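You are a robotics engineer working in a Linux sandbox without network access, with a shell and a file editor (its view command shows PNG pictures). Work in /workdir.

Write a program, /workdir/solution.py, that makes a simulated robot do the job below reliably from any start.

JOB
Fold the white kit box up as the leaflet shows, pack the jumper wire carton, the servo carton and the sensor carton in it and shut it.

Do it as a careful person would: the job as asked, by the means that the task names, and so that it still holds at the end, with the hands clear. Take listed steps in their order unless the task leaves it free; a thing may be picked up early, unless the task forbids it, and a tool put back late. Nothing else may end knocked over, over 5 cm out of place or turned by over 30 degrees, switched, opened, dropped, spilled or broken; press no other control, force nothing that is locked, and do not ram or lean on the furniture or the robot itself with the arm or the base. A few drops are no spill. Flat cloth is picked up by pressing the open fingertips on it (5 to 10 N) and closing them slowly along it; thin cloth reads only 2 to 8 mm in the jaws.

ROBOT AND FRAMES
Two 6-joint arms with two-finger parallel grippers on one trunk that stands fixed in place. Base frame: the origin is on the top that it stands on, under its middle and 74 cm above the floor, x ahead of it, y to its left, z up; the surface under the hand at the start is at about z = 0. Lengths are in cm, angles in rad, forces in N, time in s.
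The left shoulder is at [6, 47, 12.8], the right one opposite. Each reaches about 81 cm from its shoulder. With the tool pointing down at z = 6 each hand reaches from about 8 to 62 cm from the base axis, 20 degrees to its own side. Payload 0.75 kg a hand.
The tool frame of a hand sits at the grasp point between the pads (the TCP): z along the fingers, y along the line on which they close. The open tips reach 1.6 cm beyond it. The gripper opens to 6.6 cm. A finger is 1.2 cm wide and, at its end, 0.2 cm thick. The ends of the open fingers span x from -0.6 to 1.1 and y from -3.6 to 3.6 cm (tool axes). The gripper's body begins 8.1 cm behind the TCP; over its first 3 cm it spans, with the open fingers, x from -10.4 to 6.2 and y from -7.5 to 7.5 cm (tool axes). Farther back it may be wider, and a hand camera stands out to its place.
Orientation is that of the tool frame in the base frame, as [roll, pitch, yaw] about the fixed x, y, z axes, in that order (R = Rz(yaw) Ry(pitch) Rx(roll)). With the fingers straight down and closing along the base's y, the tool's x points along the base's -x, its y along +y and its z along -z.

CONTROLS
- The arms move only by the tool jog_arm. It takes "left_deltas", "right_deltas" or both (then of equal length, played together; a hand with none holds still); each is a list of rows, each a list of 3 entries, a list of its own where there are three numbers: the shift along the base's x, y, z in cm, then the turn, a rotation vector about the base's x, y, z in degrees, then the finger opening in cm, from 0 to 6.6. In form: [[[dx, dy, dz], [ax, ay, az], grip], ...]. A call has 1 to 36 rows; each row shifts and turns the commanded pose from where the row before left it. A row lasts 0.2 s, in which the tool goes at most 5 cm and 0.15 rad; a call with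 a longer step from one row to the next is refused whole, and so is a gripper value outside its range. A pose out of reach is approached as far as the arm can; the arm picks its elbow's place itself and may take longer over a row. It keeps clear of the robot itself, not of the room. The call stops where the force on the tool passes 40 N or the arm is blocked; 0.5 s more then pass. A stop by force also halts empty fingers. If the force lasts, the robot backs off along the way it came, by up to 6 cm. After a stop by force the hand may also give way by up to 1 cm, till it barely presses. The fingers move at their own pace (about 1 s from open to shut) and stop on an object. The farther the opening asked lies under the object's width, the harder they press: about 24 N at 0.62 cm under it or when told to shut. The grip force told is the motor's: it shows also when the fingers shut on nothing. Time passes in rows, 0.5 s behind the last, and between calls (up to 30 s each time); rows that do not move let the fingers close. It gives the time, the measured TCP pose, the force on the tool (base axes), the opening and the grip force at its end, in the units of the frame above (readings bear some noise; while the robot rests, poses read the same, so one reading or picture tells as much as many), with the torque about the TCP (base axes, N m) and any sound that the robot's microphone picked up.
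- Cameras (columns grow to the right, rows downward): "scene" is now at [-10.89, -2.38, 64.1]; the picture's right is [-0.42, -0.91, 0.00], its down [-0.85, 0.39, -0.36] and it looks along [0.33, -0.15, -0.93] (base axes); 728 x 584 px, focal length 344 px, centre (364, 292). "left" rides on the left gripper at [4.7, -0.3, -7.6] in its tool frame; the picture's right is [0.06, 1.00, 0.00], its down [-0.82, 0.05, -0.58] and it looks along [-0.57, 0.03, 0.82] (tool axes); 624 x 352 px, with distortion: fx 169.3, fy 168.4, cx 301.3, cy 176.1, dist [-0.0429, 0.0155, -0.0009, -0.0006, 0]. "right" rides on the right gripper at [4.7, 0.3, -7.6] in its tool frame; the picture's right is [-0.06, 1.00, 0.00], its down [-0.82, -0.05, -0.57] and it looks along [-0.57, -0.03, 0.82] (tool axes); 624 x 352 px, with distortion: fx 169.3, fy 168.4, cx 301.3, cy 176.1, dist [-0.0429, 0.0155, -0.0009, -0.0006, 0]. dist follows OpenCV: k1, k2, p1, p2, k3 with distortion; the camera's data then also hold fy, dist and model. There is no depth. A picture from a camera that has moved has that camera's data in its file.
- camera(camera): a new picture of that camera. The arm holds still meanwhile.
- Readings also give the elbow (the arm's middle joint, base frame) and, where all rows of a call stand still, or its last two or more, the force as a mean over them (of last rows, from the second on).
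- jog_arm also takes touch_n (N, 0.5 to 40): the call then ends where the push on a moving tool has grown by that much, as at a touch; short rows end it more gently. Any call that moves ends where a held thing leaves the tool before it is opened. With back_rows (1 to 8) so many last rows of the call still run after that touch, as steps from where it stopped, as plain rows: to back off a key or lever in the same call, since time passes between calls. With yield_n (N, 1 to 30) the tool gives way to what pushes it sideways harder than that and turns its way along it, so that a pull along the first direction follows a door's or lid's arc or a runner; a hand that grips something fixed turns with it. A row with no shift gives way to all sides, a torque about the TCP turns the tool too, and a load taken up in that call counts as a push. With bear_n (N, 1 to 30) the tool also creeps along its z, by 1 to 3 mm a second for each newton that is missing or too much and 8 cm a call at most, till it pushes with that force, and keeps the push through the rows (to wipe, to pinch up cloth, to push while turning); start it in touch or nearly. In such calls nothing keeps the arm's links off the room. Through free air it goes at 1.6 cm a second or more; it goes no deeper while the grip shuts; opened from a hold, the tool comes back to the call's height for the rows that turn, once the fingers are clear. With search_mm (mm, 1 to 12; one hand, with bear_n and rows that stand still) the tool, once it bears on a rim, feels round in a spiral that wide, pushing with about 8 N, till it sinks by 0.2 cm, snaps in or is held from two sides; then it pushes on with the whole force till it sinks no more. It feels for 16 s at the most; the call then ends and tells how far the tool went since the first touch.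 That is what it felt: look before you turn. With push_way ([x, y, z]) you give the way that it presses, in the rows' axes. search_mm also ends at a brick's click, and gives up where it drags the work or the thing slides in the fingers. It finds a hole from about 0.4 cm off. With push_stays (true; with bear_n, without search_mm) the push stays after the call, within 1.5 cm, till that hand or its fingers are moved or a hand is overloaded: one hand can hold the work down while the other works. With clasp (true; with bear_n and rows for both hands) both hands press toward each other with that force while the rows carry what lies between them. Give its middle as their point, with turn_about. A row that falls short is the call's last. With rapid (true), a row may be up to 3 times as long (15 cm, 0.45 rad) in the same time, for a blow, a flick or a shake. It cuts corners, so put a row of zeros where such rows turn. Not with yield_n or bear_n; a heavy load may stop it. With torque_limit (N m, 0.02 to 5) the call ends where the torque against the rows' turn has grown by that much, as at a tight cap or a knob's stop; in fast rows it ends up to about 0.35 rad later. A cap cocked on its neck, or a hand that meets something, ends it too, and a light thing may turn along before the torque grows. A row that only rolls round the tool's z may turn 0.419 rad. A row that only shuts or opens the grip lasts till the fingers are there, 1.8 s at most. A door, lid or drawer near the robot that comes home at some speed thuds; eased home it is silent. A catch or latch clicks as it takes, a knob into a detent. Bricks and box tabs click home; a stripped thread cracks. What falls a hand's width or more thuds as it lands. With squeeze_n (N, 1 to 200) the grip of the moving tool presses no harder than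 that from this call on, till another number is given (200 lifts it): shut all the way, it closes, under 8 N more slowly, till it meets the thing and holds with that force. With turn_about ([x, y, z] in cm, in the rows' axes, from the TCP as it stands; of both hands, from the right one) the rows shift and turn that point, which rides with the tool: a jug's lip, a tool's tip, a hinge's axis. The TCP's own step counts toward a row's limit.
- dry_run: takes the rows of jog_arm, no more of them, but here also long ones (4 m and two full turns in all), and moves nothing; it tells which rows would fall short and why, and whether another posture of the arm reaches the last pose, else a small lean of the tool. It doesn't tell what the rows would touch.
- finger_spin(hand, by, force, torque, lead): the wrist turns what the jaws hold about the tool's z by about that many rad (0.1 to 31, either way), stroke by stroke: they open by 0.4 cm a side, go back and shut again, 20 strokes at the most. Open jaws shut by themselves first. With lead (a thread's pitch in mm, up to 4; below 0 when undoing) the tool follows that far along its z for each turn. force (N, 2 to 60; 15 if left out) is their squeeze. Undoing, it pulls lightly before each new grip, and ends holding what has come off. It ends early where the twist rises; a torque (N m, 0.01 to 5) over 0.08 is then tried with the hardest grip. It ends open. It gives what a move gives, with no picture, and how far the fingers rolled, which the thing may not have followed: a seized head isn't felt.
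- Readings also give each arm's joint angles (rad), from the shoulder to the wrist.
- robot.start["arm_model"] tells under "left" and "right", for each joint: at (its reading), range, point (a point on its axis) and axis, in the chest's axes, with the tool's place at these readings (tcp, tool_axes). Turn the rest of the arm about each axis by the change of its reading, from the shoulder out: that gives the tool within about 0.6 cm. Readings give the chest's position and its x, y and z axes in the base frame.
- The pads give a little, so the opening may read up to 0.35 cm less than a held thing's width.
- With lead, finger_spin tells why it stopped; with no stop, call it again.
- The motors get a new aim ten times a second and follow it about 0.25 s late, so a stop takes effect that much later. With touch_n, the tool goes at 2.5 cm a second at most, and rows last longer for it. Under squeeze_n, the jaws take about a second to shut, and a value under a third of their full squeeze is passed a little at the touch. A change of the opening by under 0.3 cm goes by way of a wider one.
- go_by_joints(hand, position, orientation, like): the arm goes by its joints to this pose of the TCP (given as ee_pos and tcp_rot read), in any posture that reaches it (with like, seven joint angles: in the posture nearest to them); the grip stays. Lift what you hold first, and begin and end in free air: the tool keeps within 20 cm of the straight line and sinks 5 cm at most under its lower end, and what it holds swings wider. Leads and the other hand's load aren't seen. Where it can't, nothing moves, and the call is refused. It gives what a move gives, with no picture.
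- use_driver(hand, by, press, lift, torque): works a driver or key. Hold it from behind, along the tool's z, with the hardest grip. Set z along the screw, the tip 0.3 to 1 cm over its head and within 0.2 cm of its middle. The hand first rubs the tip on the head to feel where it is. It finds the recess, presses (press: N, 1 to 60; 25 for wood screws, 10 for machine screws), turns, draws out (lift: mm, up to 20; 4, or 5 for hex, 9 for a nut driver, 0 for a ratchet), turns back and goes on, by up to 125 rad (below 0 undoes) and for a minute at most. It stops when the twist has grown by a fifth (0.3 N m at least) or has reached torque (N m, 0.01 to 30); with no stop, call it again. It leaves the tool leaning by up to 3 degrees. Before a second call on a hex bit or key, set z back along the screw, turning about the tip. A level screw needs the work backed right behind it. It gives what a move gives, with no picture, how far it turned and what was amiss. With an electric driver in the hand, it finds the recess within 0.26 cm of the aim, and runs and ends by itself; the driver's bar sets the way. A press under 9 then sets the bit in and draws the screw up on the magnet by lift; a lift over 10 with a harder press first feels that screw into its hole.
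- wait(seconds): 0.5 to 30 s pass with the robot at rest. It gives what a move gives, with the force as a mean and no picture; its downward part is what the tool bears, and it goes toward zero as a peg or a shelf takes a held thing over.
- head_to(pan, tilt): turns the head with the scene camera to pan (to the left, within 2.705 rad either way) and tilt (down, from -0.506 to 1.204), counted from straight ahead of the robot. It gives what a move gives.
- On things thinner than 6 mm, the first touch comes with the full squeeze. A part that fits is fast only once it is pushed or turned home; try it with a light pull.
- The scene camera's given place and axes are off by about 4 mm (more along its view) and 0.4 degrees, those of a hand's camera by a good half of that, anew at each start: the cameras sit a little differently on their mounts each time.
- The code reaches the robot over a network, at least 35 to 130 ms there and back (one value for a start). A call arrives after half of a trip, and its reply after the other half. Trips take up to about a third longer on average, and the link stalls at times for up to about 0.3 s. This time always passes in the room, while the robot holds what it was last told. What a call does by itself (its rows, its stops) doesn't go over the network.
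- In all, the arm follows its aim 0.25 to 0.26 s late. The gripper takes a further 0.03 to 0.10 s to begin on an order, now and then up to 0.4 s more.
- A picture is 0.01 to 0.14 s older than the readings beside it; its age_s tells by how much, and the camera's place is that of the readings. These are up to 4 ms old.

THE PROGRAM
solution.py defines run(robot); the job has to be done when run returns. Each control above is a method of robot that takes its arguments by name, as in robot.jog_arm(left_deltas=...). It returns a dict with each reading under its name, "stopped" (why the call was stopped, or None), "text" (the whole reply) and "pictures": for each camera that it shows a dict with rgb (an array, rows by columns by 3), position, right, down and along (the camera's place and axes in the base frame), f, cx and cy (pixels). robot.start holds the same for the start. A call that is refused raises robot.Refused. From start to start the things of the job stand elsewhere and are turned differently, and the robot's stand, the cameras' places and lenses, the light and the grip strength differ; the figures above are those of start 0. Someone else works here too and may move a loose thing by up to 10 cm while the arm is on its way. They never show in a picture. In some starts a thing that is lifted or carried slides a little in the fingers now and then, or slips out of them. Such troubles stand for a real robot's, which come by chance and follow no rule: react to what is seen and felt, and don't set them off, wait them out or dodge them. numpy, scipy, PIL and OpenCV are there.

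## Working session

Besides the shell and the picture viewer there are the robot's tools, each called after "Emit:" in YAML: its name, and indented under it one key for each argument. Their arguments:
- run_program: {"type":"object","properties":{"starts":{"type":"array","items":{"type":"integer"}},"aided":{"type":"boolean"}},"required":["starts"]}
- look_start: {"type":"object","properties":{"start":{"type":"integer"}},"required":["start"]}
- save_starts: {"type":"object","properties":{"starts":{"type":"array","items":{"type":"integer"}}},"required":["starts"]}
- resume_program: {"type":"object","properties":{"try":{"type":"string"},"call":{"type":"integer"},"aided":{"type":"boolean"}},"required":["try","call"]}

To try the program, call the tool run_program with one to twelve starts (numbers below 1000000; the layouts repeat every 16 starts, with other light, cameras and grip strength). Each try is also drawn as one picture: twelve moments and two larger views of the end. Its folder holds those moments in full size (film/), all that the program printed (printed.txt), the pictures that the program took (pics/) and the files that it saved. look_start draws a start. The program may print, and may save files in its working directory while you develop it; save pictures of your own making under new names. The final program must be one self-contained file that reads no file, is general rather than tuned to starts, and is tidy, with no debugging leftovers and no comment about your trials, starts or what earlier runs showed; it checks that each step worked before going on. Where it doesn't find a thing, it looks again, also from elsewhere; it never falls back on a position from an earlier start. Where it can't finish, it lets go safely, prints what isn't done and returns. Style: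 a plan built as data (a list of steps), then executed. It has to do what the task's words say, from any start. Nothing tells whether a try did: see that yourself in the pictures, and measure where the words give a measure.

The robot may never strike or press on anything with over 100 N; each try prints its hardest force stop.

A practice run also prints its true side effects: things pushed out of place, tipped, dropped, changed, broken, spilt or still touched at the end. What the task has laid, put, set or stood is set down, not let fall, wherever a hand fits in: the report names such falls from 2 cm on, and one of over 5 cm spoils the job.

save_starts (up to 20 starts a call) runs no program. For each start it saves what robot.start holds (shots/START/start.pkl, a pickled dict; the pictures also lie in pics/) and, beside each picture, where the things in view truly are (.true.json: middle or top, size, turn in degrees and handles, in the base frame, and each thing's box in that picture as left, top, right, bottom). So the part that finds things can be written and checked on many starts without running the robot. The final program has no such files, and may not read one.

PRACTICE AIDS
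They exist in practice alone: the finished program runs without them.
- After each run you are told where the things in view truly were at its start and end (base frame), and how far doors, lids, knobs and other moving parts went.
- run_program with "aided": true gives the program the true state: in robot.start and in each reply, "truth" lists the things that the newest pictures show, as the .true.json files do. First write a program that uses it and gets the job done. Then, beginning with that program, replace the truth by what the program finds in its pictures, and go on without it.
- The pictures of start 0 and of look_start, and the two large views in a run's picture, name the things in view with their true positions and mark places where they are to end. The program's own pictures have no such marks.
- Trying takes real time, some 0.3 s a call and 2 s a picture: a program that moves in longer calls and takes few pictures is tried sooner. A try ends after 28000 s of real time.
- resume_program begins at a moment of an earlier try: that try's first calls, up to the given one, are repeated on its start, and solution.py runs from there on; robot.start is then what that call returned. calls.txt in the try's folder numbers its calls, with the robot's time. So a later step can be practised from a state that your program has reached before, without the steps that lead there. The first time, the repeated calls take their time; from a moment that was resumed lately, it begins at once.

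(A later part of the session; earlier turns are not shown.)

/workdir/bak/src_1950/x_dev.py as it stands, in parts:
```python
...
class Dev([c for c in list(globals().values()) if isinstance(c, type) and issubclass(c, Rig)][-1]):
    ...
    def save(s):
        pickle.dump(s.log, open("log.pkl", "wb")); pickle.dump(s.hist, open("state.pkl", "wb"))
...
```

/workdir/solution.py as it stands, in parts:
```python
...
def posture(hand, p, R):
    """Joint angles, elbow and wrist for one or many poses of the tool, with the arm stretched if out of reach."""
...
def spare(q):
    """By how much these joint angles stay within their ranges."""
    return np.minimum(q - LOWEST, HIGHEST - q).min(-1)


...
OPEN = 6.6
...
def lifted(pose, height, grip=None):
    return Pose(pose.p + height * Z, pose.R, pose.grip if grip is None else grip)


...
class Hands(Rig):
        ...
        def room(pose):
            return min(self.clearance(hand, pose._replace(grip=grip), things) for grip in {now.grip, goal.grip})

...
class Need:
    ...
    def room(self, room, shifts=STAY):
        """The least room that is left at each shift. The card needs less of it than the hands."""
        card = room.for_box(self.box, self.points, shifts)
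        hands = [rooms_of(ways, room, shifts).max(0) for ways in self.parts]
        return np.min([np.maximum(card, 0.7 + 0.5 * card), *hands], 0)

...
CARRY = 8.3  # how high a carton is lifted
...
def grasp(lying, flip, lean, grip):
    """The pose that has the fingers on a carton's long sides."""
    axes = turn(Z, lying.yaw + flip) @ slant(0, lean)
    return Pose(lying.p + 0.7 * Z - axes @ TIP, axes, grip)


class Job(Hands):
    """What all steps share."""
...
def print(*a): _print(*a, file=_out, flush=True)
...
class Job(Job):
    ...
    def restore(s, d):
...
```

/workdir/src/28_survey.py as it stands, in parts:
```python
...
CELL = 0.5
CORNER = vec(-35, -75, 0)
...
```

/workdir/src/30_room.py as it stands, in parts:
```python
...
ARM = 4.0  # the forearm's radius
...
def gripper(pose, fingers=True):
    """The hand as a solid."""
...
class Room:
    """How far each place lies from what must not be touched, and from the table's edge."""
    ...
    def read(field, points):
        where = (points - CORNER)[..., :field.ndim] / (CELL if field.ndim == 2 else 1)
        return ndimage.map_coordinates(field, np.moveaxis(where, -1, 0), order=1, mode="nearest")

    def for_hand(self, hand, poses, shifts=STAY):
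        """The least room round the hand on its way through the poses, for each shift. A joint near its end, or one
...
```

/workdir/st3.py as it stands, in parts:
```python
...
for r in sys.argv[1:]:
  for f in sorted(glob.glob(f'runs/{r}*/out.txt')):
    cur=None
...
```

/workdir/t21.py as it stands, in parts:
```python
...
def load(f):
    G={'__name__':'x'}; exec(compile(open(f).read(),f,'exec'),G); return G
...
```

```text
truly, at the end (base frame, cm): white kit box middle [22.7, -7.8, 0.2], turned 0.0 degrees; white kit box inside top [22.7, -7.6, 0.3], turned 0.0 degrees; label printer power button middle [48.1, -40.2, 8.3], slid to -0.0 (shut 0.0, open 0.2); white kit box wall top middle [22.7, -16.1, 5.2], turned to 94.8 degrees (shut 90.0, open 0.0); white kit box front wall middle [22.7, -16.4, 2.7], turned to 89.5 degrees (shut 90.0, open 0.0); white kit box inner wall middle [22.7, -15.7, 2.7], turned to 84.4 degrees (shut 90.0, open 0.0); white kit box lid flap middle [22.7, -15.3, 2.7], turned to 86.0 degrees (shut 90.0, open 0.0); label printer middle [56.9, -37.0, 6.5], turned -92.0 degrees; white kit box lid middle [22.7, -7.1, 5.0], turned to 93.8 degrees (shut 90.0, open 0.0); white kit box left side middle [13.6, -7.8, 2.7], turned to 90.1 degrees (shut 90.0, open 0.0); white kit box left lid wing middle [14.4, -7.3, 3.1], turned to 100.6 degrees (shut 90.0, open 0.0); white kit box right side middle [31.8, -7.8, 2.7], turned to 90.2 degrees (shut 90.0, open 0.0)
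truly, parts that move: white kit box right side turns from 90 (shut) to 0 (open) degrees: -0 at the start, -0 to 160.7 on the way, 90.2 at the end; white kit box right back ear turns from 90 (shut) to 0 (open) degrees: 0 at the start, -77.9 to 151.1 on the way, 89.7 at the end; white kit box right front ear turns from 90 (shut) to 0 (open) degrees: -0 at the start, -78 to 149.9 on the way, 89.6 at the end; white kit box back wall turns from 90 (shut) to 0 (open) degrees: -0 at the start, -0.9 to 90.5 on the way, 87.7 at the end; white kit box front wall turns from 90 (shut) to 0 (open) degrees: 0 at the start, -0.1 to 90.5 on the way, 89.5 at the end; white kit box wall top turns from 90 (shut) to 0 (open) degrees: 0 at the start, 0 to 98 on the way, 94.8 at the end; white kit box inner wall turns from 90 (shut) to 0 (open) degrees: 0 at the start, 0 to 109.6 on the way, 84.4 at the end; white kit box right lid wing turns from 90 (shut) to 0 (open) degrees: 0 at the start, 0 to 171 on the way, 102.4 at the end

start 136: the program ran to its end; ended at 1169 s after 457 calls; force stops 0; side effects: none; picture: runs/082_start136/film.png
truly, at the start (base frame, cm): white kit box middle [16.2, 4.1, 0.2], turned 2.0 degrees; jumper wire carton middle [15.5, -23.6, 0.9], turned 105.0 degrees; white kit box inside top [16.2, 4.3, 0.3], turned 2.0 degrees; servo carton middle [3.6, -19.5, 1.0], turned -101.0 degrees; sensor carton middle [27.7, -23.1, 1.0], turned 96.0 degrees; white kit box right side middle [27.9, 4.6, 0.2], turned to 0.0 degrees (shut 90.0, open 0.0); white kit box right front ear middle [28.3, -6.7, 0.2], turned to -0.0 degrees (shut 90.0, open 0.0); white kit box front wall middle [16.6, -7.1, 0.2], turned to -0.0 degrees (shut 90.0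, open 0.0); white kit box wall top middle [16.8, -10.0, 0.2], turned to 0.0 degrees (shut 90.0, open 0.0); white kit box right back ear middle [27.4, 15.7, 0.2], turned to 0.0 degrees (shut 90.0, open 0.0); white kit box inner wall middle [16.9, -12.9, 0.2], turned to 0.0 degrees (shut 90.0, open 0.0); box leaflet middle [43.9, 20.5, 13.3], turned -102.0 degrees; white kit box back wall middle [15.7, 15.3, 0.2], turned to 0.0 degrees (shut 90.0, open 0.0); label printer power button middle [48.1, -40.2, 8.3], slid to -0.0 (shut 0.0, open 0.2); white kit box left side middle [4.5, 3.6, 0.2], turned to -0.0 degrees (shut 90.0, open 0.0); white kit box left front ear middle [5.0, -7.7, 0.2], turned to -0.0 degrees (shut 90.0, open 0.0)
truly, at the end (base frame, cm): white kit box inside top [19.7, -12.6, 0.3], turned 0.0 degrees; white kit box wall top middle [19.7, -21.1, 5.2], turned to 94.8 degrees (shut 90.0, open 0.0); label printer power button middle [48.1, -40.2, 8.3], slid to -0.0 (shut 0.0, open 0.2); white kit box front wall middle [19.7, -21.5, 2.7], turned to 89.5 degrees (shut 90.0, open 0.0); white kit box inner wall middle [19.7, -20.8, 2.7], turned to 84.4 degrees (shut 90.0, open 0.0); white kit box lid flap middle [19.7, -20.3, 3.1], turned to 87.1 degrees (shut 90.0, open 0.0); box leaflet middle [43.9, 20.5, 13.3], turned -102.0 degrees; white kit box lid middle [19.7, -12.1, 5.2], turned to 92.5 degrees (shut 90.0, open 0.0); white kit box right lid wing middle [28.0, -12.4, 3.3], turned to 102.3 degrees (shut 90.0, open 0.0); white kit box right side middle [28.9, -12.8, 2.7], turned to 90.2 degrees (shut 90.0, open 0.0); label printer middle [56.9, -37.0, 6.5], turned -92.0 degrees; white kit box left lid wing middle [11.4, -12.4, 3.3], turned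 to 100.2 degrees (shut 90.0, open 0.0); white kit box left side middle [10.6, -12.8, 2.7], turned to 90.0 degrees (shut 90.0, open 0.0)
truly, parts that move: white kit box right side turns from 90 (shut) to 0 (open) degrees: 0 at the start, 0 to 160.2 on the way, 90.2 at the end; white kit box right front ear turns from 90 (shut) to 0 (open) degrees: -0 at the start, -76.3 to 149.8 on the way, 89.6 at the end; white kit box front wall turns from 90 (shut) to 0 (open) degrees: -0 at the start, -0.1 to 90.5 on the way, 89.5 at the end; white kit box wall top turns from 90 (shut) to 0 (open) degrees: 0 at the start, 0 to 97.1 on the way, 94.8 at the end; white kit box right back ear turns from 90 (shut) to 0 (open) degrees: 0 at the start, -76.3 to 150.7 on the way, 89.5 at the end; white kit box inner wall turns from 90 (shut) to 0 (open) degrees: 0 at the start, -1.1 to 110.3 on the way, 84.4 at the end; white kit box back wall turns from 90 (shut) to 0 (open) degrees: 0 at the start, -0.5 to 90.5 on the way, 87.6 at the end; label printer power button slides from 0 (shut) to 2 (open) mm: -0 at the start, -0 to -0 on the way, -0 at the end

start 137: the program ran to its end; ended at 1214 s after 475 calls; force stops 0; side effects: none; picture: runs/082_start137/film.png
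truly, at the start (base frame, cm): white kit box middle [5.8, 18.9, 0.2], turned 21.0 degrees; jumper wire carton middle [5.4, -13.5, 0.9], turned -39.0 degrees; white kit box inside top [5.8, 19.0, 0.3], turned 21.0 degrees; servo carton middle [9.8, -23.6, 1.0], turned 174.0 degrees; sensor carton middle [31.8, -8.1, 1.0], turned -96.0 degrees; box leaflet middle [36.7, 23.8, 13.3], turned -94.0 degrees; white kit box right front ear middle [20.8, 12.5, 0.2], turned to -0.0 degrees (shut 90.0, open 0.0); label printer power button middle [43.1, -35.2, 8.3], slid to -0.0 (shut 0.0, open 0.2); white kit box right side middle [16.8, 23.0, 0.2], turned to 0.0 degrees (shut 90.0, open 0.0); white kit box inner wall middle [11.9, 3.0, 0.2], turned to -0.0 degrees (shut 90.0, open 0.0); label printer middle [51.9, -32.0, 6.5], turned -92.0 degrees; white kit box wall top middle [10.9, 5.7, 0.2], turned to -0.0 degrees (shut 90.0, open 0.0); white kit box front wall middle [9.8, 8.4, 0.2], turned to -0.0 degrees (shut 90.0, open 0.0); white kit box right back ear middle [12.8, 33.5, 0.2], turned to 0.0 degrees (shut 90.0, open 0.0); white kit box left front ear middle [-1.1, 4.2, 0.2], turned to -0.0 degrees (shut 90.0, open 0.0); white kit box back wall middle [1.8, 29.4, 0.2], turned to -0.0 degrees (shut 90.0, open 0.0)
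truly, at the end (base frame, cm): white kit box middle [20.1, -18.5, 0.2], turned 15.0 degrees; white kit box inside top [20.0, -18.3, 0.3], turned 15.0 degrees; white kit box wall top middle [22.2, -26.6, 5.3], turned to 90.6 degrees (shut 90.0, open 0.0); white kit box front wall middle [22.3, -26.9, 2.7], turned to 89.4 degrees (shut 90.0, open 0.0); white kit box inner wall middle [22.1, -26.2, 2.7], turned to 88.6 degrees (shut 90.0, open 0.0); white kit box lid flap middle [22.0, -25.8, 2.5], turned to 85.1 degrees (shut 90.0, open 0.0); box leaflet middle [36.7, 23.8, 13.3], turned -94.0 degrees; white kit box lid middle [19.9, -17.8, 4.9], turned to 94.6 degrees (shut 90.0, open 0.0); white kit box left side middle [11.2, -20.8, 2.7], turned to 90.0 degrees (shut 90.0, open 0.0); white kit box left lid wing middle [11.8, -20.2, 2.9], turned to 98.1 degrees (shut 90.0, open 0.0); white kit box right lid wing middle [28.1, -16.0, 2.9], turned to 98.7 degrees (shut 90.0, open 0.0); white kit box right side middle [28.9, -16.2, 2.7], turned to 90.0 degrees (shut 90.0, open 0.0); label printer middle [51.9, -32.0, 6.5], turned -92.0 degrees; white kit box back wall middle [17.9, -10.0, 2.7], turned to 87.7 degrees (shut 90.0, open 0.0); eighth socket switch middle [63.5, 48.5, 33.7], turned to 7.0 degrees (shut -7.0, open 7.0); seventh socket switch middle [63.5, 51.5, 33.7], turned to -7.0 degrees (shut -7.0, open 7.0)
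truly, parts that move: white kit box right front ear turns from 90 (shut) to 0 (open) degrees: -0 at the start, -68.1 to 151 on the way, 90.1 at the end; label printer power button slides from 0 (shut) to 2 (open) mm: -0 at the start, -0 to -0 on the way, -0 at the end; white kit box right side turns from 90 (shut) to 0 (open) degrees: 0 at the start, 0 to 157.6 on the way, 90 at the end; white kit box inner wall turns from 90 (shut) to 0 (open) degrees: -0 at the start, -1 to 110.9 on the way, 88.6 at the end; white kit box wall top turns from 90 (shut) to 0 (open) degrees: -0 at the start, -0 to 97.4 on the way, 90.6 at the end; white kit box front wall turns from 90 (shut) to 0 (open) degrees: -0 at the start, -0.1 to 90.5 on the way, 89.4 at the end; white kit box right back ear turns from 90 (shut) to 0 (open) degrees: 0 at the start, -68 to 149.7 on the way, 89.5 at the end; white kit box left front ear turns from 90 (shut) to 0 (open) degrees: -0 at the start, -71.7 to 149.9 on the way, 90 at the end

start 138: the program ran to its end; ended at 1243 s after 477 calls; force stops 0; side effects: none; picture: runs/082_start138/film.png
truly, at the start (base frame, cm): white kit box middle [14.5, -20.1, 0.2], turned -155.0 degrees; jumper wire carton middle [1.6, 15.2, 0.9], turned -109.0 degrees; white kit box inside top [14.6, -20.2, 0.3], turned -155.0 degrees; servo carton middle [17.4, 7.2, 1.0], turned 154.0 degrees; sensor carton middle [30.9, 11.1, 1.0], turned 46.0 degrees; white kit box left front ear middle [20.3, -4.9, 0.2], turned to -0.0 degrees (shut 90.0, open 0.0); white kit box left side middle [25.1, -15.1, 0.2], turned to 0.0 degrees (shut 90.0, open 0.0); white kit box left back ear middle [29.8, -25.2, 0.2], turned to 0.0 degrees (shut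 90.0, open 0.0); white kit box back wall middle [19.3, -30.2, 0.2], turned to -0.0 degrees (shut 90.0, open 0.0); white kit box left lid wing middle [33.6, -35.7, 0.2], turned to 0.0 degrees (shut 90.0, open 0.0); white kit box front wall middle [9.7, -9.9, 0.2], turned to -0.0 degrees (shut 90.0, open 0.0); white kit box lid middle [23.8, -39.9, 0.2], turned to 0.0 degrees (shut 90.0, open 0.0); white kit box wall top middle [8.5, -7.3, 0.2], turned to -0.0 degrees (shut 90.0, open 0.0); white kit box inner wall middle [7.3, -4.7, 0.2], turned to -0.0 degrees (shut 90.0, open 0.0); white kit box right side middle [3.9, -25.1, 0.2], turned to 0.0 degrees (shut 90.0, open 0.0); white kit box right back ear middle [8.6, -35.2, 0.2], turned to 0.0 degrees (shut 90.0, open 0.0)
truly, at the end (base frame, cm): white kit box middle [19.4, 5.6, 0.2], turned -176.0 degrees; white kit box inside top [19.4, 5.4, 0.3], turned -176.0 degrees; white kit box wall top middle [18.8, 13.9, 5.2], turned to 94.8 degrees (shut 90.0, open 0.0); white kit box front wall middle [18.8, 14.3, 2.7], turned to 89.5 degrees (shut 90.0, open 0.0); white kit box inner wall middle [18.8, 13.5, 2.7], turned to 84.3 degrees (shut 90.0, open 0.0); white kit box lid flap middle [18.9, 13.1, 2.5], turned to 85.3 degrees (shut 90.0, open 0.0); white kit box lid middle [19.4, 4.9, 4.9], turned to 94.4 degrees (shut 90.0, open 0.0)
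truly, parts that move: white kit box left front ear turns from 90 (shut) to 0 (open) degrees: -0 at the start, -76.3 to 150.5 on the way, 89.6 at the end; white kit box left side turns from 90 (shut) to 0 (open) degrees: 0 at the start, 0 to 160.2 on the way, 89.9 at the end; white kit box left back ear turns from 90 (shut) to 0 (open) degrees: 0 at the start, -76.2 to 151.5 on the way, 89.5 at the end; white kit box back wall turns from 90 (shut) to 0 (open) degrees: -0 at the start, -0.9 to 90.5 on the way, 87.7 at the end; white kit box left lid wing turns from 90 (shut) to 0 (open) degrees: 0 at the start, 0 to 172 on the way, 103.1 at the end; white kit box front wall turns from 90 (shut) to 0 (open) degrees: -0 at the start, -0.6 to 90.5 on the way, 89.5 at the end; white kit box lid turns from 90 (shut) to 0 (open) degrees: 0 at the start, -0.6 to 94.6 on the way, 94.4 at the end; white kit box wall top turns from 90 (shut) to 0 (open) degrees: -0 at the start, -0.3 to 98.1 on the way, 94.8 at the end

start 139: the program ran to its end; ended at 1169 s after 435 calls; force stops 0; side effects: none; picture: runs/082_start139/film.png
truly, at the start (base frame, cm): white kit box middle [21.5, -9.0, 0.2], turned 169.0 degrees; jumper wire carton middle [17.0, 19.0, 0.9], turned 63.0 degrees; white kit box inside top [21.5, -9.2, 0.3], turned 169.0 degrees; servo carton middle [33.4, 22.4, 1.0], turned -151.0 degrees; sensor carton middle [0.1, 13.8, 1.0], turned 147.0 degrees; white kit box left front ear middle [35.1, -0.2, 0.2], turned to -0.0 degrees (shut 90.0, open 0.0); white kit box left side middle [33.0, -11.2, 0.2], turned to 0.0 degrees (shut 90.0, open 0.0); white kit box front wall middle [23.6, 2.0, 0.2], turned to -0.0 degrees (shut 90.0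, open 0.0); white kit box wall top middle [24.2, 4.8, 0.2], turned to -0.0 degrees (shut 90.0, open 0.0); white kit box inner wall middle [24.7, 7.6, 0.2], turned to -0.0 degrees (shut 90.0, open 0.0); white kit box left back ear middle [30.9, -22.2, 0.2], turned to 0.0 degrees (shut 90.0, open 0.0); white kit box back wall middle [19.4, -20.0, 0.2], turned to -0.0 degrees (shut 90.0, open 0.0); white kit box right front ear middle [12.2, 4.3, 0.2], turned to -0.0 degrees (shut 90.0, open 0.0); white kit box right side middle [10.0, -6.8, 0.2], turned to 0.0 degrees (shut 90.0, open 0.0); white kit box left lid wing middle [27.8, -32.9, 0.2], turned to 0.0 degrees (shut 90.0, open 0.0); white kit box right back ear middle [7.9, -17.8, 0.2], turned to 0.0 degrees (shut 90.0, open 0.0)
truly, at the end (base frame, cm): white kit box middle [22.0, 6.1, 0.2], turned -178.0 degrees; white kit box inside top [22.0, 5.9, 0.3], turned -178.0 degrees; white kit box wall top middle [21.7, 14.4, 5.2], turned to 94.8 degrees (shut 90.0, open 0.0); white kit box front wall middle [21.6, 14.8, 2.7], turned to 89.5 degrees (shut 90.0, open 0.0); white kit box inner wall middle [21.7, 14.0, 2.7], turned to 84.3 degrees (shut 90.0, open 0.0); white kit box lid flap middle [21.7, 13.6, 2.7], turned to 85.7 degrees (shut 90.0, open 0.0); label printer power button middle [-13.0, 35.2, 8.3], slid to -0.0 (shut 0.0, open 0.2); white kit box lid middle [22.0, 5.4, 5.0], turned to 94.0 degrees (shut 90.0, open 0.0)
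truly, parts that move: white kit box left front ear turns from 90 (shut) to 0 (open) degrees: -0 at the start, -76.9 to 150.1 on the way, 89.6 at the end; white kit box left side turns from 90 (shut) to 0 (open) degrees: 0 at the start, 0 to 160.4 on the way, 90.2 at the end; white kit box front wall turns from 90 (shut) to 0 (open) degrees: -0 at the start, -0.1 to 90.5 on the way, 89.5 at the end; white kit box wall top turns from 90 (shut) to 0 (open) degrees: -0 at the start, -0 to 97.5 on the way, 94.8 at the end; white kit box inner wall turns from 90 (shut) to 0 (open) degrees: -0 at the start, -1.1 to 110.1 on the way, 84.3 at the end; white kit box left back ear turns from 90 (shut) to 0 (open) degrees: 0 at the start, -76.9 to 151.8 on the way, 89.9 at the end; white kit box back wall turns from 90 (shut) to 0 (open) degrees: -0 at the start, -1.3 to 90.5 on the way, 87.7 at the end; white kit box right front ear turns from 90 (shut) to 0 (open) degrees: -0 at the start, -75 to 149.5 on the way, 89.6 at the end

start 140: the program ran to its end; ended at 1133 s after 443 calls; force stops 0; side effects: none; picture: runs/082_start140/film.png
truly, at the start (base frame, cm): white kit box middle [23.5, -13.5, 0.2], turned 177.0 degrees; jumper wire carton middle [20.2, 21.8, 0.9], turned 170.0 degrees; white kit box inside top [23.5, -13.6, 0.3], turned 177.0 degrees; servo carton middle [29.6, 11.6, 1.0], turned 106.0 degrees; sensor carton middle [-0.1, 14.7, 1.0], turned 62.0 degrees; white kit box left side middle [35.2, -14.0, 0.2], turned to 0.0 degrees (shut 90.0, open 0.0); white kit box left front ear middle [35.8, -2.8, 0.2], turned to -0.0 degrees (shut 90.0, open 0.0); white kit box front wall middle [24.1, -2.3, 0.2], turned to -0.0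 degrees (shut 90.0, open 0.0); white kit box wall top middle [24.2, 0.6, 0.2], turned to -0.0 degrees (shut 90.0, open 0.0); white kit box left back ear middle [34.7, -25.2, 0.2], turned to 0.0 degrees (shut 90.0, open 0.0); white kit box inner wall middle [24.3, 3.5, 0.2], turned to -0.0 degrees (shut 90.0, open 0.0); white kit box back wall middle [23.0, -24.7, 0.2], turned to -0.0 degrees (shut 90.0, open 0.0); white kit box right side middle [11.8, -12.9, 0.2], turned to 0.0 degrees (shut 90.0, open 0.0); white kit box right front ear middle [12.4, -1.7, 0.2], turned to -0.0 degrees (shut 90.0, open 0.0); white kit box left lid wing middle [33.2, -36.2, 0.2], turned to 0.0 degrees (shut 90.0, open 0.0); white kit box right back ear middle [11.3, -24.1, 0.2], turned to 0.0 degrees (shut 90.0, open 0.0)
truly, at the end (base frame, cm): white kit box middle [22.8, 6.6, 0.2], turned -177.0 degrees; white kit box inside top [22.8, 6.5, 0.3], turned -177.0 degrees; white kit box wall top middle [22.3, 15.0, 5.2], turned to 94.8 degrees (shut 90.0, open 0.0); white kit box front wall middle [22.3, 15.3, 2.7], turned to 89.5 degrees (shut 90.0, open 0.0); white kit box inner wall middle [22.3, 14.6, 2.7], turned to 84.4 degrees (shut 90.0, open 0.0); white kit box lid flap middle [22.4, 14.1, 2.6], turned to 85.4 degrees (shut 90.0, open 0.0); label printer power button middle [-18.0, 40.2, 8.3], slid to -0.0 (shut 0.0, open 0.2); white kit box lid middle [22.8, 5.9, 5.0], turned to 94.3 degrees (shut 90.0, open 0.0)
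truly, parts that move: white kit box left side turns from 90 (shut) to 0 (open) degrees: 0 at the start, 0 to 160.3 on the way, 90.2 at the end; white kit box left front ear turns from 90 (shut) to 0 (open) degrees: -0 at the start, -76.6 to 150.8 on the way, 90 at the end; white kit box front wall turns from 90 (shut) to 0 (open) degrees: -0 at the start, -0.1 to 90.5 on the way, 89.5 at the end; white kit box wall top turns from 90 (shut) to 0 (open) degrees: -0 at the start, -0 to 97.3 on the way, 94.8 at the end; white kit box left back ear turns from 90 (shut) to 0 (open) degrees: 0 at the start, -76.5 to 150.9 on the way, 89.5 at the end; white kit box inner wall turns from 90 (shut) to 0 (open) degrees: -0 at the start, -1.1 to 110.4 on the way, 84.4 at the end; white kit box back wall turns from 90 (shut) to 0 (open) degrees: -0 at the start, -1 to 90.5 on the way, 87.7 at the end; white kit box right side turns from 90 (shut) to 0 (open) degrees: 0 at the start, 0 to 158.2 on the way, 90.1 at the end

start 141: the program ran to its end; ended at 1125 s after 436 calls; force stops 0; side effects: none; picture: runs/082_start141/film.png
truly, at the start (base frame, cm): white kit box middle [18.2, 14.4, 0.2], turned -1.0 degrees; jumper wire carton middle [11.3, -16.4, 0.9], turned -61.0 degrees; white kit box inside top [18.2, 14.6, 0.3], turned -1.0 degrees; servo carton middle [1.3, -18.0, 1.0], turned -139.0 degrees; sensor carton middle [31.7, -15.8, 1.0], turned 161.0 degrees; box leaflet middle [48.7, 17.8, 13.3], turned -70.0 degrees; white kit box right side middle [29.9, 14.3, 0.2], turned to 0.0 degrees (shut 90.0, open 0.0); white kit box right back ear middle [30.1, 25.5, 0.2], turned to 0.0 degrees (shut 90.0, open 0.0); white kit box right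 front ear middle [29.8, 3.0, 0.2], turned to -0.0 degrees (shut 90.0, open 0.0); white kit box right lid wing middle [29.2, 36.6, 0.2], turned to 0.0 degrees (shut 90.0, open 0.0); white kit box back wall middle [18.4, 25.7, 0.2], turned to -0.0 degrees (shut 90.0, open 0.0); white kit box front wall middle [18.1, 3.2, 0.2], turned to -0.0 degrees (shut 90.0, open 0.0); white kit box inner wall middle [18.0, -2.5, 0.2], turned to -0.0 degrees (shut 90.0, open 0.0); white kit box wall top middle [18.0, 0.3, 0.2], turned to -0.0 degrees (shut 90.0, open 0.0); label printer power button middle [48.1, -40.2, 8.3], slid to -0.0 (shut 0.0, open 0.2); white kit box lid middle [18.5, 36.4, 0.2], turned to 0.0 degrees (shut 90.0, open 0.0)
truly, at the end (base frame, cm): white kit box middle [22.3, -8.3, 0.2], turned 1.0 degrees; white kit box inside top [22.3, -8.1, 0.3], turned 1.0 degrees; label printer power button middle [48.1, -40.2, 8.3], slid to -0.0 (shut 0.0, open 0.2); white kit box wall top middle [22.5, -16.7, 5.2], turned to 94.8 degrees (shut 90.0, open 0.0); white kit box front wall middle [22.5, -17.0, 2.7], turned to 89.5 degrees (shut 90.0, open 0.0); white kit box inner wall middle [22.5, -16.3, 2.7], turned to 84.4 degrees (shut 90.0, open 0.0); white kit box lid flap middle [22.5, -15.8, 2.6], turned to 85.5 degrees (shut 90.0, open 0.0); label printer middle [56.9, -37.0, 6.5], turned -92.0 degrees; box leaflet middle [48.7, 17.8, 13.3], turned -70.0 degrees; white kit box lid middle [22.3, -7.6, 5.0], turned to 94.2 degrees (shut 90.0, open 0.0); white kit box left side middle [13.1, -8.5, 2.7], turned to 89.9 degrees (shut 90.0, open 0.0); white kit box left lid wing middle [14.0, -8.1, 3.0], turned to 101.2 degrees (shut 90.0, open 0.0); white kit box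 right lid wing middle [30.6, -7.7, 3.0], turned to 102.5 degrees (shut 90.0, open 0.0); white kit box right side middle [31.4, -8.1, 2.7], turned to 90.0 degrees (shut 90.0, open 0.0)
truly, parts that move: white kit box right side turns from 90 (shut) to 0 (open) degrees: 0 at the start, 0 to 159.5 on the way, 90 at the end; white kit box right back ear turns from 90 (shut) to 0 (open) degrees: 0 at the start, -74 to 151.6 on the way, 89.9 at the end; white kit box right front ear turns from 90 (shut) to 0 (open) degrees: -0 at the start, -74.1 to 149 on the way, 89.6 at the end; white kit box right lid wing turns from 90 (shut) to 0 (open) degrees: 0 at the start, 0 to 171.1 on the way, 102.5 at the end; white kit box back wall turns from 90 (shut) to 0 (open) degrees: -0 at the start, -0.5 to 90.5 on the way, 87.7 at the end; white kit box front wall turns from 90 (shut) to 0 (open) degrees: -0 at the start, -0.1 to 90.5 on the way, 89.5 at the end; white kit box inner wall turns from 90 (shut) to 0 (open) degrees: -0 at the start, -0.9 to 109.8 on the way, 84.4 at the end; white kit box wall top turns from 90 (shut) to 0 (open) degrees: -0 at the start, -0 to 98.3 on the way, 94.8 at the end

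start 143: the program ran to its end; ended at 1705 s after 622 calls; force stops 0; side effects: none; picture: runs/082_start143/film.png
truly, at the start (base frame, cm): white kit box middle [1.4, 18.8, 0.2], turned -9.0 degrees; jumper wire carton middle [16.9, -19.2, 0.9], turned 63.0 degrees; white kit box inside top [1.5, 18.9, 0.3], turned -9.0 degrees; servo carton middle [3.8, -12.8, 1.0], turned -65.0 degrees; sensor carton middle [18.1, -0.1, 1.0], turned -113.0 degrees; box leaflet middle [39.2, 32.3, 13.3], turned -104.0 degrees; label printer power button middle [43.1, -35.2, 8.3], slid to -0.0 (shut 0.0, open 0.2); label printer middle [51.9, -32.0, 6.5], turned -92.0 degrees; white kit box right back ear middle [14.7, 28.0, 0.2], turned to 0.0 degrees (shut 90.0, open 0.0); white kit box right side middle [13.0, 16.9, 0.2], turned to 0.0 degrees (shut 90.0, open 0.0); white kit box right front ear middle [11.3, 5.8, 0.2], turned to -0.0 degrees (shut 90.0, open 0.0); white kit box right lid wing middle [15.4, 39.1, 0.2], turned to 0.0 degrees (shut 90.0, open 0.0); white kit box back wall middle [3.2, 29.9, 0.2], turned to -0.0 degrees (shut 90.0, open 0.0); white kit box inner wall middle [-1.2, 2.0, 0.2], turned to -0.0 degrees (shut 90.0, open 0.0); white kit box wall top middle [-0.8, 4.8, 0.2], turned to -0.0 degrees (shut 90.0, open 0.0); white kit box lid middle [4.8, 40.4, 0.2], turned to 0.0 degrees (shut 90.0, open 0.0)
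truly, at the end (base frame, cm): white kit box middle [22.3, -19.5, 0.2], turned 16.0 degrees; white kit box inside top [22.3, -19.3, 0.3], turned 16.0 degrees; white kit box wall top middle [24.6, -27.5, 5.2], turned to 94.6 degrees (shut 90.0, open 0.0); box leaflet middle [39.3, 32.3, 13.3], turned -104.0 degrees; white kit box front wall middle [24.7, -27.8, 2.7], turned to 89.5 degrees (shut 90.0, open 0.0); white kit box inner wall middle [24.5, -27.1, 2.7], turned to 84.6 degrees (shut 90.0, open 0.0); label printer power button middle [43.1, -35.2, 8.3], slid to -0.0 (shut 0.0, open 0.2); white kit box lid flap middle [24.4, -26.7, 2.5], turned to 85.1 degrees (shut 90.0, open 0.0); white kit box lid middle [22.1, -18.8, 4.9], turned to 94.6 degrees (shut 90.0, open 0.0); white kit box left side middle [13.5, -21.9, 2.7], turned to 90.0 degrees (shut 90.0, open 0.0); white kit box left lid wing middle [14.3, -21.3, 3.0], turned to 103.1 degrees (shut 90.0, open 0.0); white kit box right side middle [31.1, -17.0, 2.7], turned to 90.1 degrees (shut 90.0, open 0.0); label printer middle [51.9, -32.0, 6.5], turned -92.0 degrees; white kit box left back ear middle [14.0, -13.1, 2.7], turned to 89.5 degrees (shut 90.0, open 0.0); white kit box back wall middle [20.0, -11.0, 2.7], turned to 87.7 degrees (shut 90.0, open 0.0)
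truly, parts that move: label printer power button slides from 0 (shut) to 2 (open) mm: -0 at the start, -0 to -0 on the way, -0 at the end; white kit box right back ear turns from 90 (shut) to 0 (open) degrees: 0 at the start, -75.2 to 150.8 on the way, 89.5 at the end; white kit box right side turns from 90 (shut) to 0 (open) degrees: 0 at the start, 0 to 159.8 on the way, 90.1 at the end; white kit box right front ear turns from 90 (shut) to 0 (open) degrees: -0 at the start, -75.2 to 151.1 on the way, 89.6 at the end; white kit box right lid wing turns from 90 (shut) to 0 (open) degrees: 0 at the start, 0 to 167.5 on the way, 100.2 at the end; white kit box back wall turns from 90 (shut) to 0 (open) degrees: -0 at the start, -4.2 to 90.5 on the way, 87.7 at the end; white kit box inner wall turns from 90 (shut) to 0 (open) degrees: -0 at the start, -1.1 to 110.8 on the way, 84.6 at the end; white kit box wall top turns from 90 (shut) to 0 (open) degrees: -0 at the start, -0.2 to 97.5 on the way, 94.6 at the end

start 153: the program ran to its end; ended at 997 s after 366 calls; force stops 0; side effects: none; picture: runs/082_start153/film.png
truly, at the start (base frame, cm): white kit box middle [5.8, 18.9, 0.2], turned 21.0 degrees; jumper wire carton middle [5.4, -13.5, 0.9], turned -39.0 degrees; white kit box inside top [5.8, 19.0, 0.3], turned 21.0 degrees; servo carton middle [9.8, -23.6, 1.0], turned 174.0 degrees; sensor carton middle [31.8, -8.1, 1.0], turned -96.0 degrees; box leaflet middle [36.7, 23.8, 13.3], turned -94.0 degrees; white kit box right front ear middle [20.8, 12.5, 0.2], turned to -0.0 degrees (shut 90.0, open 0.0); label printer power button middle [43.1, -35.2, 8.3], slid to -0.0 (shut 0.0, open 0.2); label printer middle [51.9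, -32.0, 6.5], turned -92.0 degrees; white kit box inner wall middle [11.9, 3.0, 0.2], turned to -0.0 degrees (shut 90.0, open 0.0); white kit box wall top middle [10.9, 5.7, 0.2], turned to -0.0 degrees (shut 90.0, open 0.0); white kit box right side middle [16.8, 23.0, 0.2], turned to 0.0 degrees (shut 90.0, open 0.0); white kit box front wall middle [9.8, 8.4, 0.2], turned to -0.0 degrees (shut 90.0, open 0.0); white kit box right back ear middle [12.8, 33.5, 0.2], turned to 0.0 degrees (shut 90.0, open 0.0); white kit box left front ear middle [-1.1, 4.2, 0.2], turned to -0.0 degrees (shut 90.0, open 0.0); white kit box back wall middle [1.8, 29.4, 0.2], turned to -0.0 degrees (shut 90.0, open 0.0)
truly, at the end (base frame, cm): white kit box middle [6.8, -16.7, 0.2], turned 12.0 degrees; jumper wire carton middle [37.4, -45.7, 0.9], turned -37.0 degrees; white kit box inside top [6.8, -16.6, 0.3], turned 12.0 degrees; servo carton middle [-5.7, -30.0, 1.0], turned 170.0 degrees; sensor carton middle [31.8, -8.1, 1.0], turned -96.0 degrees; label printer power button middle [43.1, -35.2, 8.3], slid to -0.0 (shut 0.0, open 0.2); label printer middle [51.9, -32.0, 6.5], turned -92.0 degrees; box leaflet middle [36.7, 23.8, 13.3], turned -94.0 degrees; white kit box wall top middle [8.5, -24.9, 5.3], turned to 79.4 degrees (shut 90.0, open 0.0); white kit box front wall middle [8.6, -25.2, 2.7], turned to 89.5 degrees (shut 90.0, open 0.0); white kit box inner wall middle [8.4, -24.5, 2.9], turned to 99.6 degrees (shut 90.0, open 0.0); white kit box right side middle [15.8, -14.9, 2.7], turned to 90.5 degrees (shut 90.0, open 0.0); white kit box lid flap middle [0.3, 14.8, 0.2], turned to 0.2 degrees (shut 90.0, open 0.0)
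truly, parts that move: white kit box right front ear turns from 90 (shut) to 0 (open) degrees: -0 at the start, -60.1 to 150.7 on the way, 89.6 at the end; label printer power button slides from 0 (shut) to 2 (open) mm: -0 at the start, -0 to -0 on the way, -0 at the end; white kit box inner wall turns from 90 (shut) to 0 (open) degrees: -0 at the start, -1.2 to 110 on the way, 99.6 at the end; white kit box wall top turns from 90 (shut) to 0 (open) degrees: -0 at the start, -0 to 91.8 on the way, 79.4 at the end; white kit box right side turns from 90 (shut) to 0 (open) degrees: 0 at the start, 0 to 155.1 on the way, 90.5 at the end; white kit box front wall turns from 90 (shut) to 0 (open) degrees: -0 at the start, -0.1 to 90.5 on the way, 89.5 at the end; white kit box right back ear turns from 90 (shut) to 0 (open) degrees: 0 at the start, -60 to 150.9 on the way, 90 at the end; white kit box left front ear turns from 90 (shut) to 0 (open) degrees: -0 at the start, -68.6 to 150 on the way, 89.6 at the end
```

```bash
cd /workdir; grep -H "Trouble\|Giving" runs/082_*/out.txt | sed -E 's/runs\///; s/\/out.txt//' | cut -c1-140 | uniq -c; grep -E "^plan|^==|located|Trouble|aside|room " runs/082_start153/out.txt | sed -E 's/worth.*//; s/Lying.*//' | cut -c1-110 | uniq | head -64
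```

```text
      1 082_start143:Trouble with the far side: the jumper wire carton isn't where it was.
      1 082_start153:Trouble with the jumper wire carton: the jumper wire carton isn't where it was.
     11 082_start153:Trouble with the jumper wire carton: the right hand has no room for its work.
      1 082_start153:    raise Trouble(f"the {hand} hand has no room for its work")
      1 082_start153:<run_path>.Trouble: the right hand has no room for its work
plan the far side sq 0.4 cost 125 room 1.1 move [2. 0. 0.] legs [2]
#26 55s located (7.3,18.6,21.0,t0)  
plan the far side sq 0.4 cost 114 room 0.8 move [0. 0. 0.] legs []
== the far side 
#52 138s located (7.6,18.3,21.0,t0) fr=-33 Sr=93 br=-33 
plan the near side sq 0.4 cost 230 room 2.4 move [  0. -28.  14.] legs [15]
   aside jumper wire carton right 180 0 
#61 169s located (7.6,18.3,21.0,t0)  
plan the near side sq 0.4 cost 140 room 2.4 move [ -2. -30.   0.] legs [16]
   aside servo carton right 0 0 
#70 188s located (7.6,18.3,21.0,t0)  
plan the near side sq 0.4 cost 81 room 2.4 move [ -2. -30.   0.] legs [16]
#77 211s located (5.7,-11.6,21.0,t0)  
plan the near side sq 0.4 cost 20 room 2.1 move [0. 0. 0.] legs []
== the near side 
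#115 304s located (5.4,-11.5,21.0,t0) fl=-38 bl=-38 Sl=94 
plan the far front ear sq 0.4 cost 15 room 2.4 move [0. 0. 0.] legs []
== the far front ear 
#135 370s located (5.3,-11.4,21.0,t0) fr=90 
plan the near front ear sq 0.4 cost 15 room 2.4 move [0. 0. 0.] legs []
== the near front ear 
#156 440s located (5.4,-11.3,21.0,t0) fl=90 
plan the far back ear sq 0.4 cost 47 room 2.4 move [ 6. -2.  7.] legs [4]
#163 460s located (11.2,-13.4,28.0,t0)  
plan the far back ear sq 0.4 cost 23 room 2.2 move [0. 0. 0.] legs []
== the far back ear 
#180 526s located (11.3,-13.4,27.0,t0) br=90 
plan the near back ear sq 0.4 cost 140 room 1.5 move [10. -6.  0.] legs [6]
   aside servo carton right 0 0 
#189 547s located (11.3,-13.4,27.0,t0)  
plan the near back ear sq 0.4 cost 84 room 1.5 move [10. -6.  0.] legs [6]
#196 567s located (21.2,-19.3,27.0,t0)  
plan the near back ear sq 0.4 cost 40 room 1.3 move [0. 0. 0.] legs []
== the near back ear 
#215 632s located (20.9,-19.3,27.0,t0) bl=89 Sl=89 
plan the front wall sq 0.4 cost 43 room 2.3 move [-4.  4. -7.] legs [3]
#222 651s located (16.9,-15.6,19.0,t0)  
plan the front wall sq 0.4 cost 16 room 2.3 move [0. 0. 0.] legs []
== the front wall 
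#244 693s located (16.9,-15.7,19.0,t0) I=0 T=36 F=33 
plan the inner wall sq 0.4 cost 18 room 2.2 move [0. 0. 0.] legs []
== the inner wall 
#267 735s located (16.9,-15.4,19.0,t0)  
plan the jumper wire carton sq 0.4 cost 12 room 2.5 move [0. 0. 0.] legs []
== the jumper wire carton 
Trouble with the jumper wire carton: the jumper wire carton isn't where it was.
#272 743s located (16.9,-15.4,19.0,t0)  
plan the jumper wire carton sq 0.4 cost 171 room 0.5 move [ -4.  -4. -14.] legs [3]
#279 757s located (12.8,-19.3,5.0,t0)  
plan the jumper wire carton sq 0.4 cost 144 room 0.5 move [0. 0. 0.] legs []
== the jumper wire carton 
   room work hands 73.1 room -0.3 spare 0.45 low 0.5 tip [ 38.03 -45.6    0.7 ]
Trouble with the jumper wire carton: the right hand has no room for its work.
#284 772s located (12.8,-19.3,5.0,t0)  
plan the jumper wire carton sq 0.4 cost 169 room 0.5 move [0. 0. 0.] legs []
== the jumper wire carton 
   room work hands 73.0 room -0.3 spare 0.45 low 0.5 tip [ 38.01 -45.58   0.7 ]
Trouble with the jumper wire carton: the right hand has no room for its work.
#289 788s located (12.8,-19.3,5.0,t0)  
plan the jumper wire carton sq 0.4 cost 170 room 0.5 move [-2.  4.  0.] legs [3]
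#296 802s located (10.8,-15.2,5.0,t0)  
plan the jumper wire carton sq 0.4 cost 146 room 0.5 move [0. 0. 0.] legs []
== the jumper wire carton 
   room work hands 73.1 room -0.2 spare 0.45 low 0.5 tip [ 38.   -45.66   0.7 ]
```

```bash
cd /workdir && f=$(ls runs/082_start153/pics/*_scene.png | tail -1); python3 -c "
from PIL import Image
Image.open('$f').crop((100,60,700,480)).save('v.png')"
```

```text
(no output)
```

View /workdir/v.png

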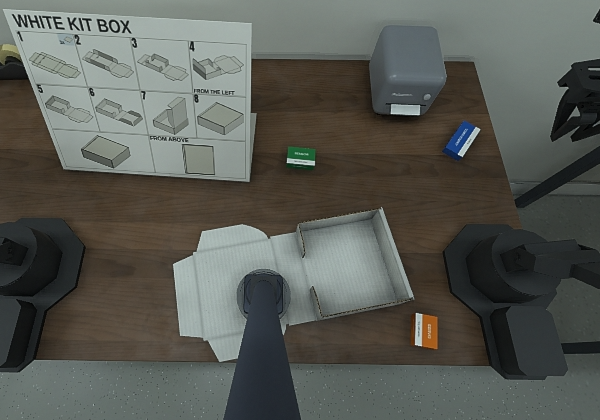

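```bash
cd /workdir && grep -E "^== the jumper|near |aside" runs/082_start153/out.txt | cut -c1-150 | uniq | head -12; cat > t22.py <<'EOF'
import pickle, numpy as np, sys, os
os.chdir('/tmp')
src=open('/workdir/solution.py').read(); G={'__name__':'x'}; exec(compile(src,'s','exec'),G); globals().update({k:v for k,v in G.items() if k!='print' and not k.startswith('__')})
H=pickle.load(open('/workdir/runs/082_start153/state.pkl','rb'))
h=[x for x in H if abs(x[0]-757)<1][0]
j=Job.__new__(Job); j.restore(h[1]); print(j.cartons)
ly=j.cartons['jumper wire carton']
for flip in (0,180):
  for lean in (0,22,-22,40,-40):
    for z in (0,CARRY):
        p=lifted(grasp(ly,flip,lean,OPEN),z); pts=gripper(p).points; q,el,wr=posture('right',p.p,p.R)
        s=Room.read(j.room.space,pts)
        print(flip,lean,z,'all %.1f space %.1f at %s table %.1f low %.2f spare %.2f q2 %.2f arm %.1f'%(j.room.for_hand('right',[p])[0],s.min(),pts[s.argmin()].round(0),Room.read(j.room.table,pts[pts[:,2]<pts[:,2].min()+0.3]).min(),pts[:,2].min(),spare(q),q[2],Room.read(j.room.space,np.linspace(wr,el,8)).min()-ARM))
import cv2
t,hh=j.room.given
img=np.dstack([t*120,np.clip(hh.astype(float)*12,0,255),t*0]).astype(np.uint8)[::-1,::-1]
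cv2.imwrite('/workdir/v.png',cv2.resize(img,None,fx=2,fy=2)); print(CORNER,CELL,t.shape)
EOF
python3 t22.py; sed -n 1,99p src/28_survey.py | sed -n '52,99p'; sed -n '1,62p' src/30_room.py | grep -n "FINGER\b\|BODY\b\|TRUNK\|SHOULDER\|ARM" | head
```

```text
plan the near side sq 0.4 cost 230 room 2.4 move [  0. -28.  14.] legs [15]
   aside jumper wire carton right 180 0 Lying(p=array([ 31., -45.,   0.]), yaw=np.float64(140.67440795898438))
   near Lying(p=array([  6.1 , -13.56,   0.  ]), yaw=139.95087051391602) [5.4, -13.5, 0.9] -39.0
plan the near side sq 0.4 cost 140 room 2.4 move [ -2. -30.   0.] legs [16]
   aside servo carton right 0 0 Lying(p=array([ 22., -36.,   0.]), yaw=np.float64(172.7201385498047))
   near Lying(p=array([ 10.41, -23.66,   0.  ]), yaw=174.96649169921875) [9.8, -23.6, 1.0] 174.0
plan the near side sq 0.4 cost 81 room 2.4 move [ -2. -30.   0.] legs [16]
plan the near side sq 0.4 cost 20 room 2.1 move [0. 0. 0.] legs []
== the near side worth=2.4 hinge=[-9.15 -4.    0.15] yaw=-90 lean=26 hand=right
plan the near front ear sq 0.4 cost 15 room 2.4 move [0. 0. 0.] legs []
== the near front ear worth=2.4 flip=1 hand=right
plan the near back ear sq 0.4 cost 140 room 1.5 move [10. -6.  0.] legs [6]
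{'sensor carton': Lying(p=array([32.42, -8.02,  0.  ]), yaw=84.22552490234375), 'jumper wire carton': Lying(p=array([ 37.86, -45.44,   0.  ]), yaw=143.00580978393555), 'servo carton': Lying(p=array([ -4.94, -29.92,   0.  ]), yaw=170.07830047607422)}
0 0 0 all -0.5 space -0.5 at [ 45. -41.  12.] table 6.0 low 0.70 spare 0.74 q2 2.17 arm 6.7
0 0 8.3 all 0.8 space 0.8 at [ 44. -42.  13.] table 6.0 low 9.00 spare 1.00 q2 2.04 arm 11.9
0 22 0 all -0.3 space -0.3 at [ 42. -39.  10.] table 6.7 low 0.44 spare 0.45 q2 2.39 arm 7.1
0 22 8.3 all 1.0 space 1.0 at [ 43. -41.  14.] table 6.7 low 8.74 spare 0.75 q2 2.26 arm 9.2
0 -22 0 all -0.5 space -0.5 at [ 48. -44.  10.] table 6.0 low 0.48 spare 0.87 q2 1.92 arm 5.1
0 -22 8.3 all 0.7 space 0.7 at [ 45. -43.  12.] table 6.0 low 8.78 spare 0.67 q2 1.81 arm 12.0
0 40 0 all 1.2 space 1.2 at [ 41. -41.   6.] table 6.7 low 0.25 spare 0.51 q2 2.54 arm 5.6
0 40 8.3 all 1.2 space 1.2 at [ 41. -41.  14.] table 6.7 low 8.55 spare 0.62 q2 2.43 arm 6.8
0 -40 0 all -0.5 space -0.5 at [ 50. -46.   8.] table 6.1 low 0.31 spare 0.61 q2 1.72 arm 3.2
0 -40 8.3 all -0.5 space -0.5 at [ 49. -45.  14.] table 6.1 low 8.61 spare 0.40 q2 1.64 arm 8.9
180 0 0 all -0.5 space -0.5 at [ 45. -41.  12.] table 5.9 low 0.70 spare 0.56 q2 2.18 arm 6.7
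180 0 8.3 all 0.8 space 0.8 at [ 44. -42.  13.] table 5.9 low 9.00 spare 0.56 q2 2.05 arm 12.0
180 22 0 all -0.5 space -0.5 at [ 46. -42.  12.] table 6.0 low 0.44 spare 0.32 q2 1.94 arm 5.2
180 22 8.3 all 0.7 space 0.7 at [ 45. -43.  12.] table 6.0 low 8.74 spare 0.37 q2 1.83 arm 12.1
180 -22 0 all -0.1 space -0.1 at [ 42. -39.  10.] table 6.7 low 0.48 spare 0.45 q2 2.41 arm 6.9
180 -22 8.3 all 1.0 space 1.0 at [ 42. -41.  14.] table 6.7 low 8.78 spare 0.74 q2 2.28 arm 9.1
180 40 0 all -0.5 space -0.5 at [ 46. -42.  12.] table 6.0 low 0.25 spare 0.24 q2 1.74 arm 3.3
180 40 8.3 all -0.1 space -0.1 at [ 49. -44.  14.] table 6.0 low 8.55 spare 0.31 q2 1.66 arm 9.2
180 -40 0 all 1.2 space 1.2 at [ 41. -40.   5.] table 6.6 low 0.31 spare 0.50 q2 2.55 arm 5.6
180 -40 8.3 all 1.2 space 1.2 at [ 41. -40.  14.] table 6.6 low 8.61 spare 0.60 q2 2.45 arm 6.5
[-35. -75.   0.] 0.5 (220, 300)
        votes = self.seen * view.card_or_wood(view.colours(view.pixels(GROUND)))
        self.card, self.wood = votes > 0, votes < 0

    def outlines(self, box):
        return [cast(self.view, box.corners(name)) for name in NAMES]

    def find_box(self, box, reach, turns):
        """The place, within reach and turned by one of the turns, where the box's outline parts card from wood."""
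        contrast, best = self.card.astype(np.float32) - self.wood, (-1, None)
        column, row = cells(box.centre)
        near = np.linalg.norm(GROUND - box.centre, axis=2) <= reach
        for yaw in box.yaw + np.array(turns):
            inside = depth(painted(self.outlines(Box(*box.centre[:2], yaw, box.folds))))
            rim = np.pad(np.sign(inside) * (np.abs(inside) < 1.5), 80)[row:row + 161, column:column + 161]
            score = cv2.filter2D(contrast, -1, rim / np.abs(rim).sum(), borderType=cv2.BORDER_CONSTANT) * near
            at = np.unravel_index(np.argmax(score), score.shape)
            if score[at] > best[0]:
                best = (score[at], (*(box.centre + GROUND[at] - GROUND[row, column])[:2], yaw))
        return best

    def table(self):
        wood = depth(self.wood) > 1
        top = GROUND[patches(depth(wood) > -12, 0)[0] & wood]
        corners = cv2.boxPoints(cv2.minAreaRect(top[:, :2].astype(np.float32)))
        return painted([np.c_[corners, np.zeros(4)]], 1.0)

    def heights(self, table, known):
        """How high the things stand that are on the table but not within the known outlines."""
        strange = (depth(table) > 1.5) & self.seen & ~self.wood & ~painted(known, 1.0)
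        strange = depth(depth(strange) > 2) > -2
        height = np.zeros(table.shape)
        for board in patches(strange & self.card, 150)[:1]:
            height = self.leaning_board(GROUND[board])
            strange &= ~painted([hull(GROUND[board])], 2.0)
        return np.maximum(height, THING_HEIGHT * (depth(sum(patches(strange, 25), 0 * height)) > -OVERHANG))

    def leaning_board(self, points):
        """The heights of the leaflet, which shows at these points and leans away from its foot."""
        def on_foot(away):
            back = points @ away
            return (back < np.percentile(back, 0.3) + 1).sum()

        away = max((turn(Z, a) @ X * np.sign(points[:, 0].mean() - WORK[0]) for a in range(-40, 41)), key=on_foot)
        foot, way = np.percentile(points @ away, 0.3), np.cross(Z, away)
        middle = np.median(points[points @ away < foot + 1] @ way)
        along, back = GROUND @ way - middle, GROUND @ away - foot
        bare = along[(depth(self.wood) > 0.5) & (np.abs(back - 2.5) < 0.5)]
        within = (along > bare[bare < 0].max(initial=-42)) & (along < bare[bare > 0].min(initial=42))
4:FINGER = np.array([[(-0.3, 0, 0.9), (1.0, 0.4, 1.63)], [(-0.7, 0.1, 0), (1.15, 0.9, 0.9)],
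6:BODY = np.array([[(-3, -7.5, -10.1), (3, 7.5, -7.6)], [(3, -2, -9.8), (6.2, 2, -7.3)],
8:TRUNK = [(vec(0, 0, z), 5.3) for z in (0, 1.5)] + [(vec(-0.35 * max(0, z - 9), 0, z), 3.2) for z in range(4, 50, 2)]
11:SHOULDER = [(10.5, 13.5), (6.5, 20)]  # radii and heights of what the hands keep out of at an arm's base
12:ARM = 4.0  # the forearm's radius
31:FINGER_POINTS = np.vstack([edge_points(FINGER[[0, 2]], 9), edge_points(FINGER[3:], 6)])
32:BODY_POINTS = edge_points(BODY, 3)
42:    blocks, points = BODY, BODY_POINTS
44:        one, rim = FINGER + pose.grip / 2 * Y, FINGER_POINTS + pose.grip / 2 * Y
61:    bodies = [np.vstack([ball(*a), ball(*b)]) for a, b in zip(TRUNK, TRUNK[1:])]
```

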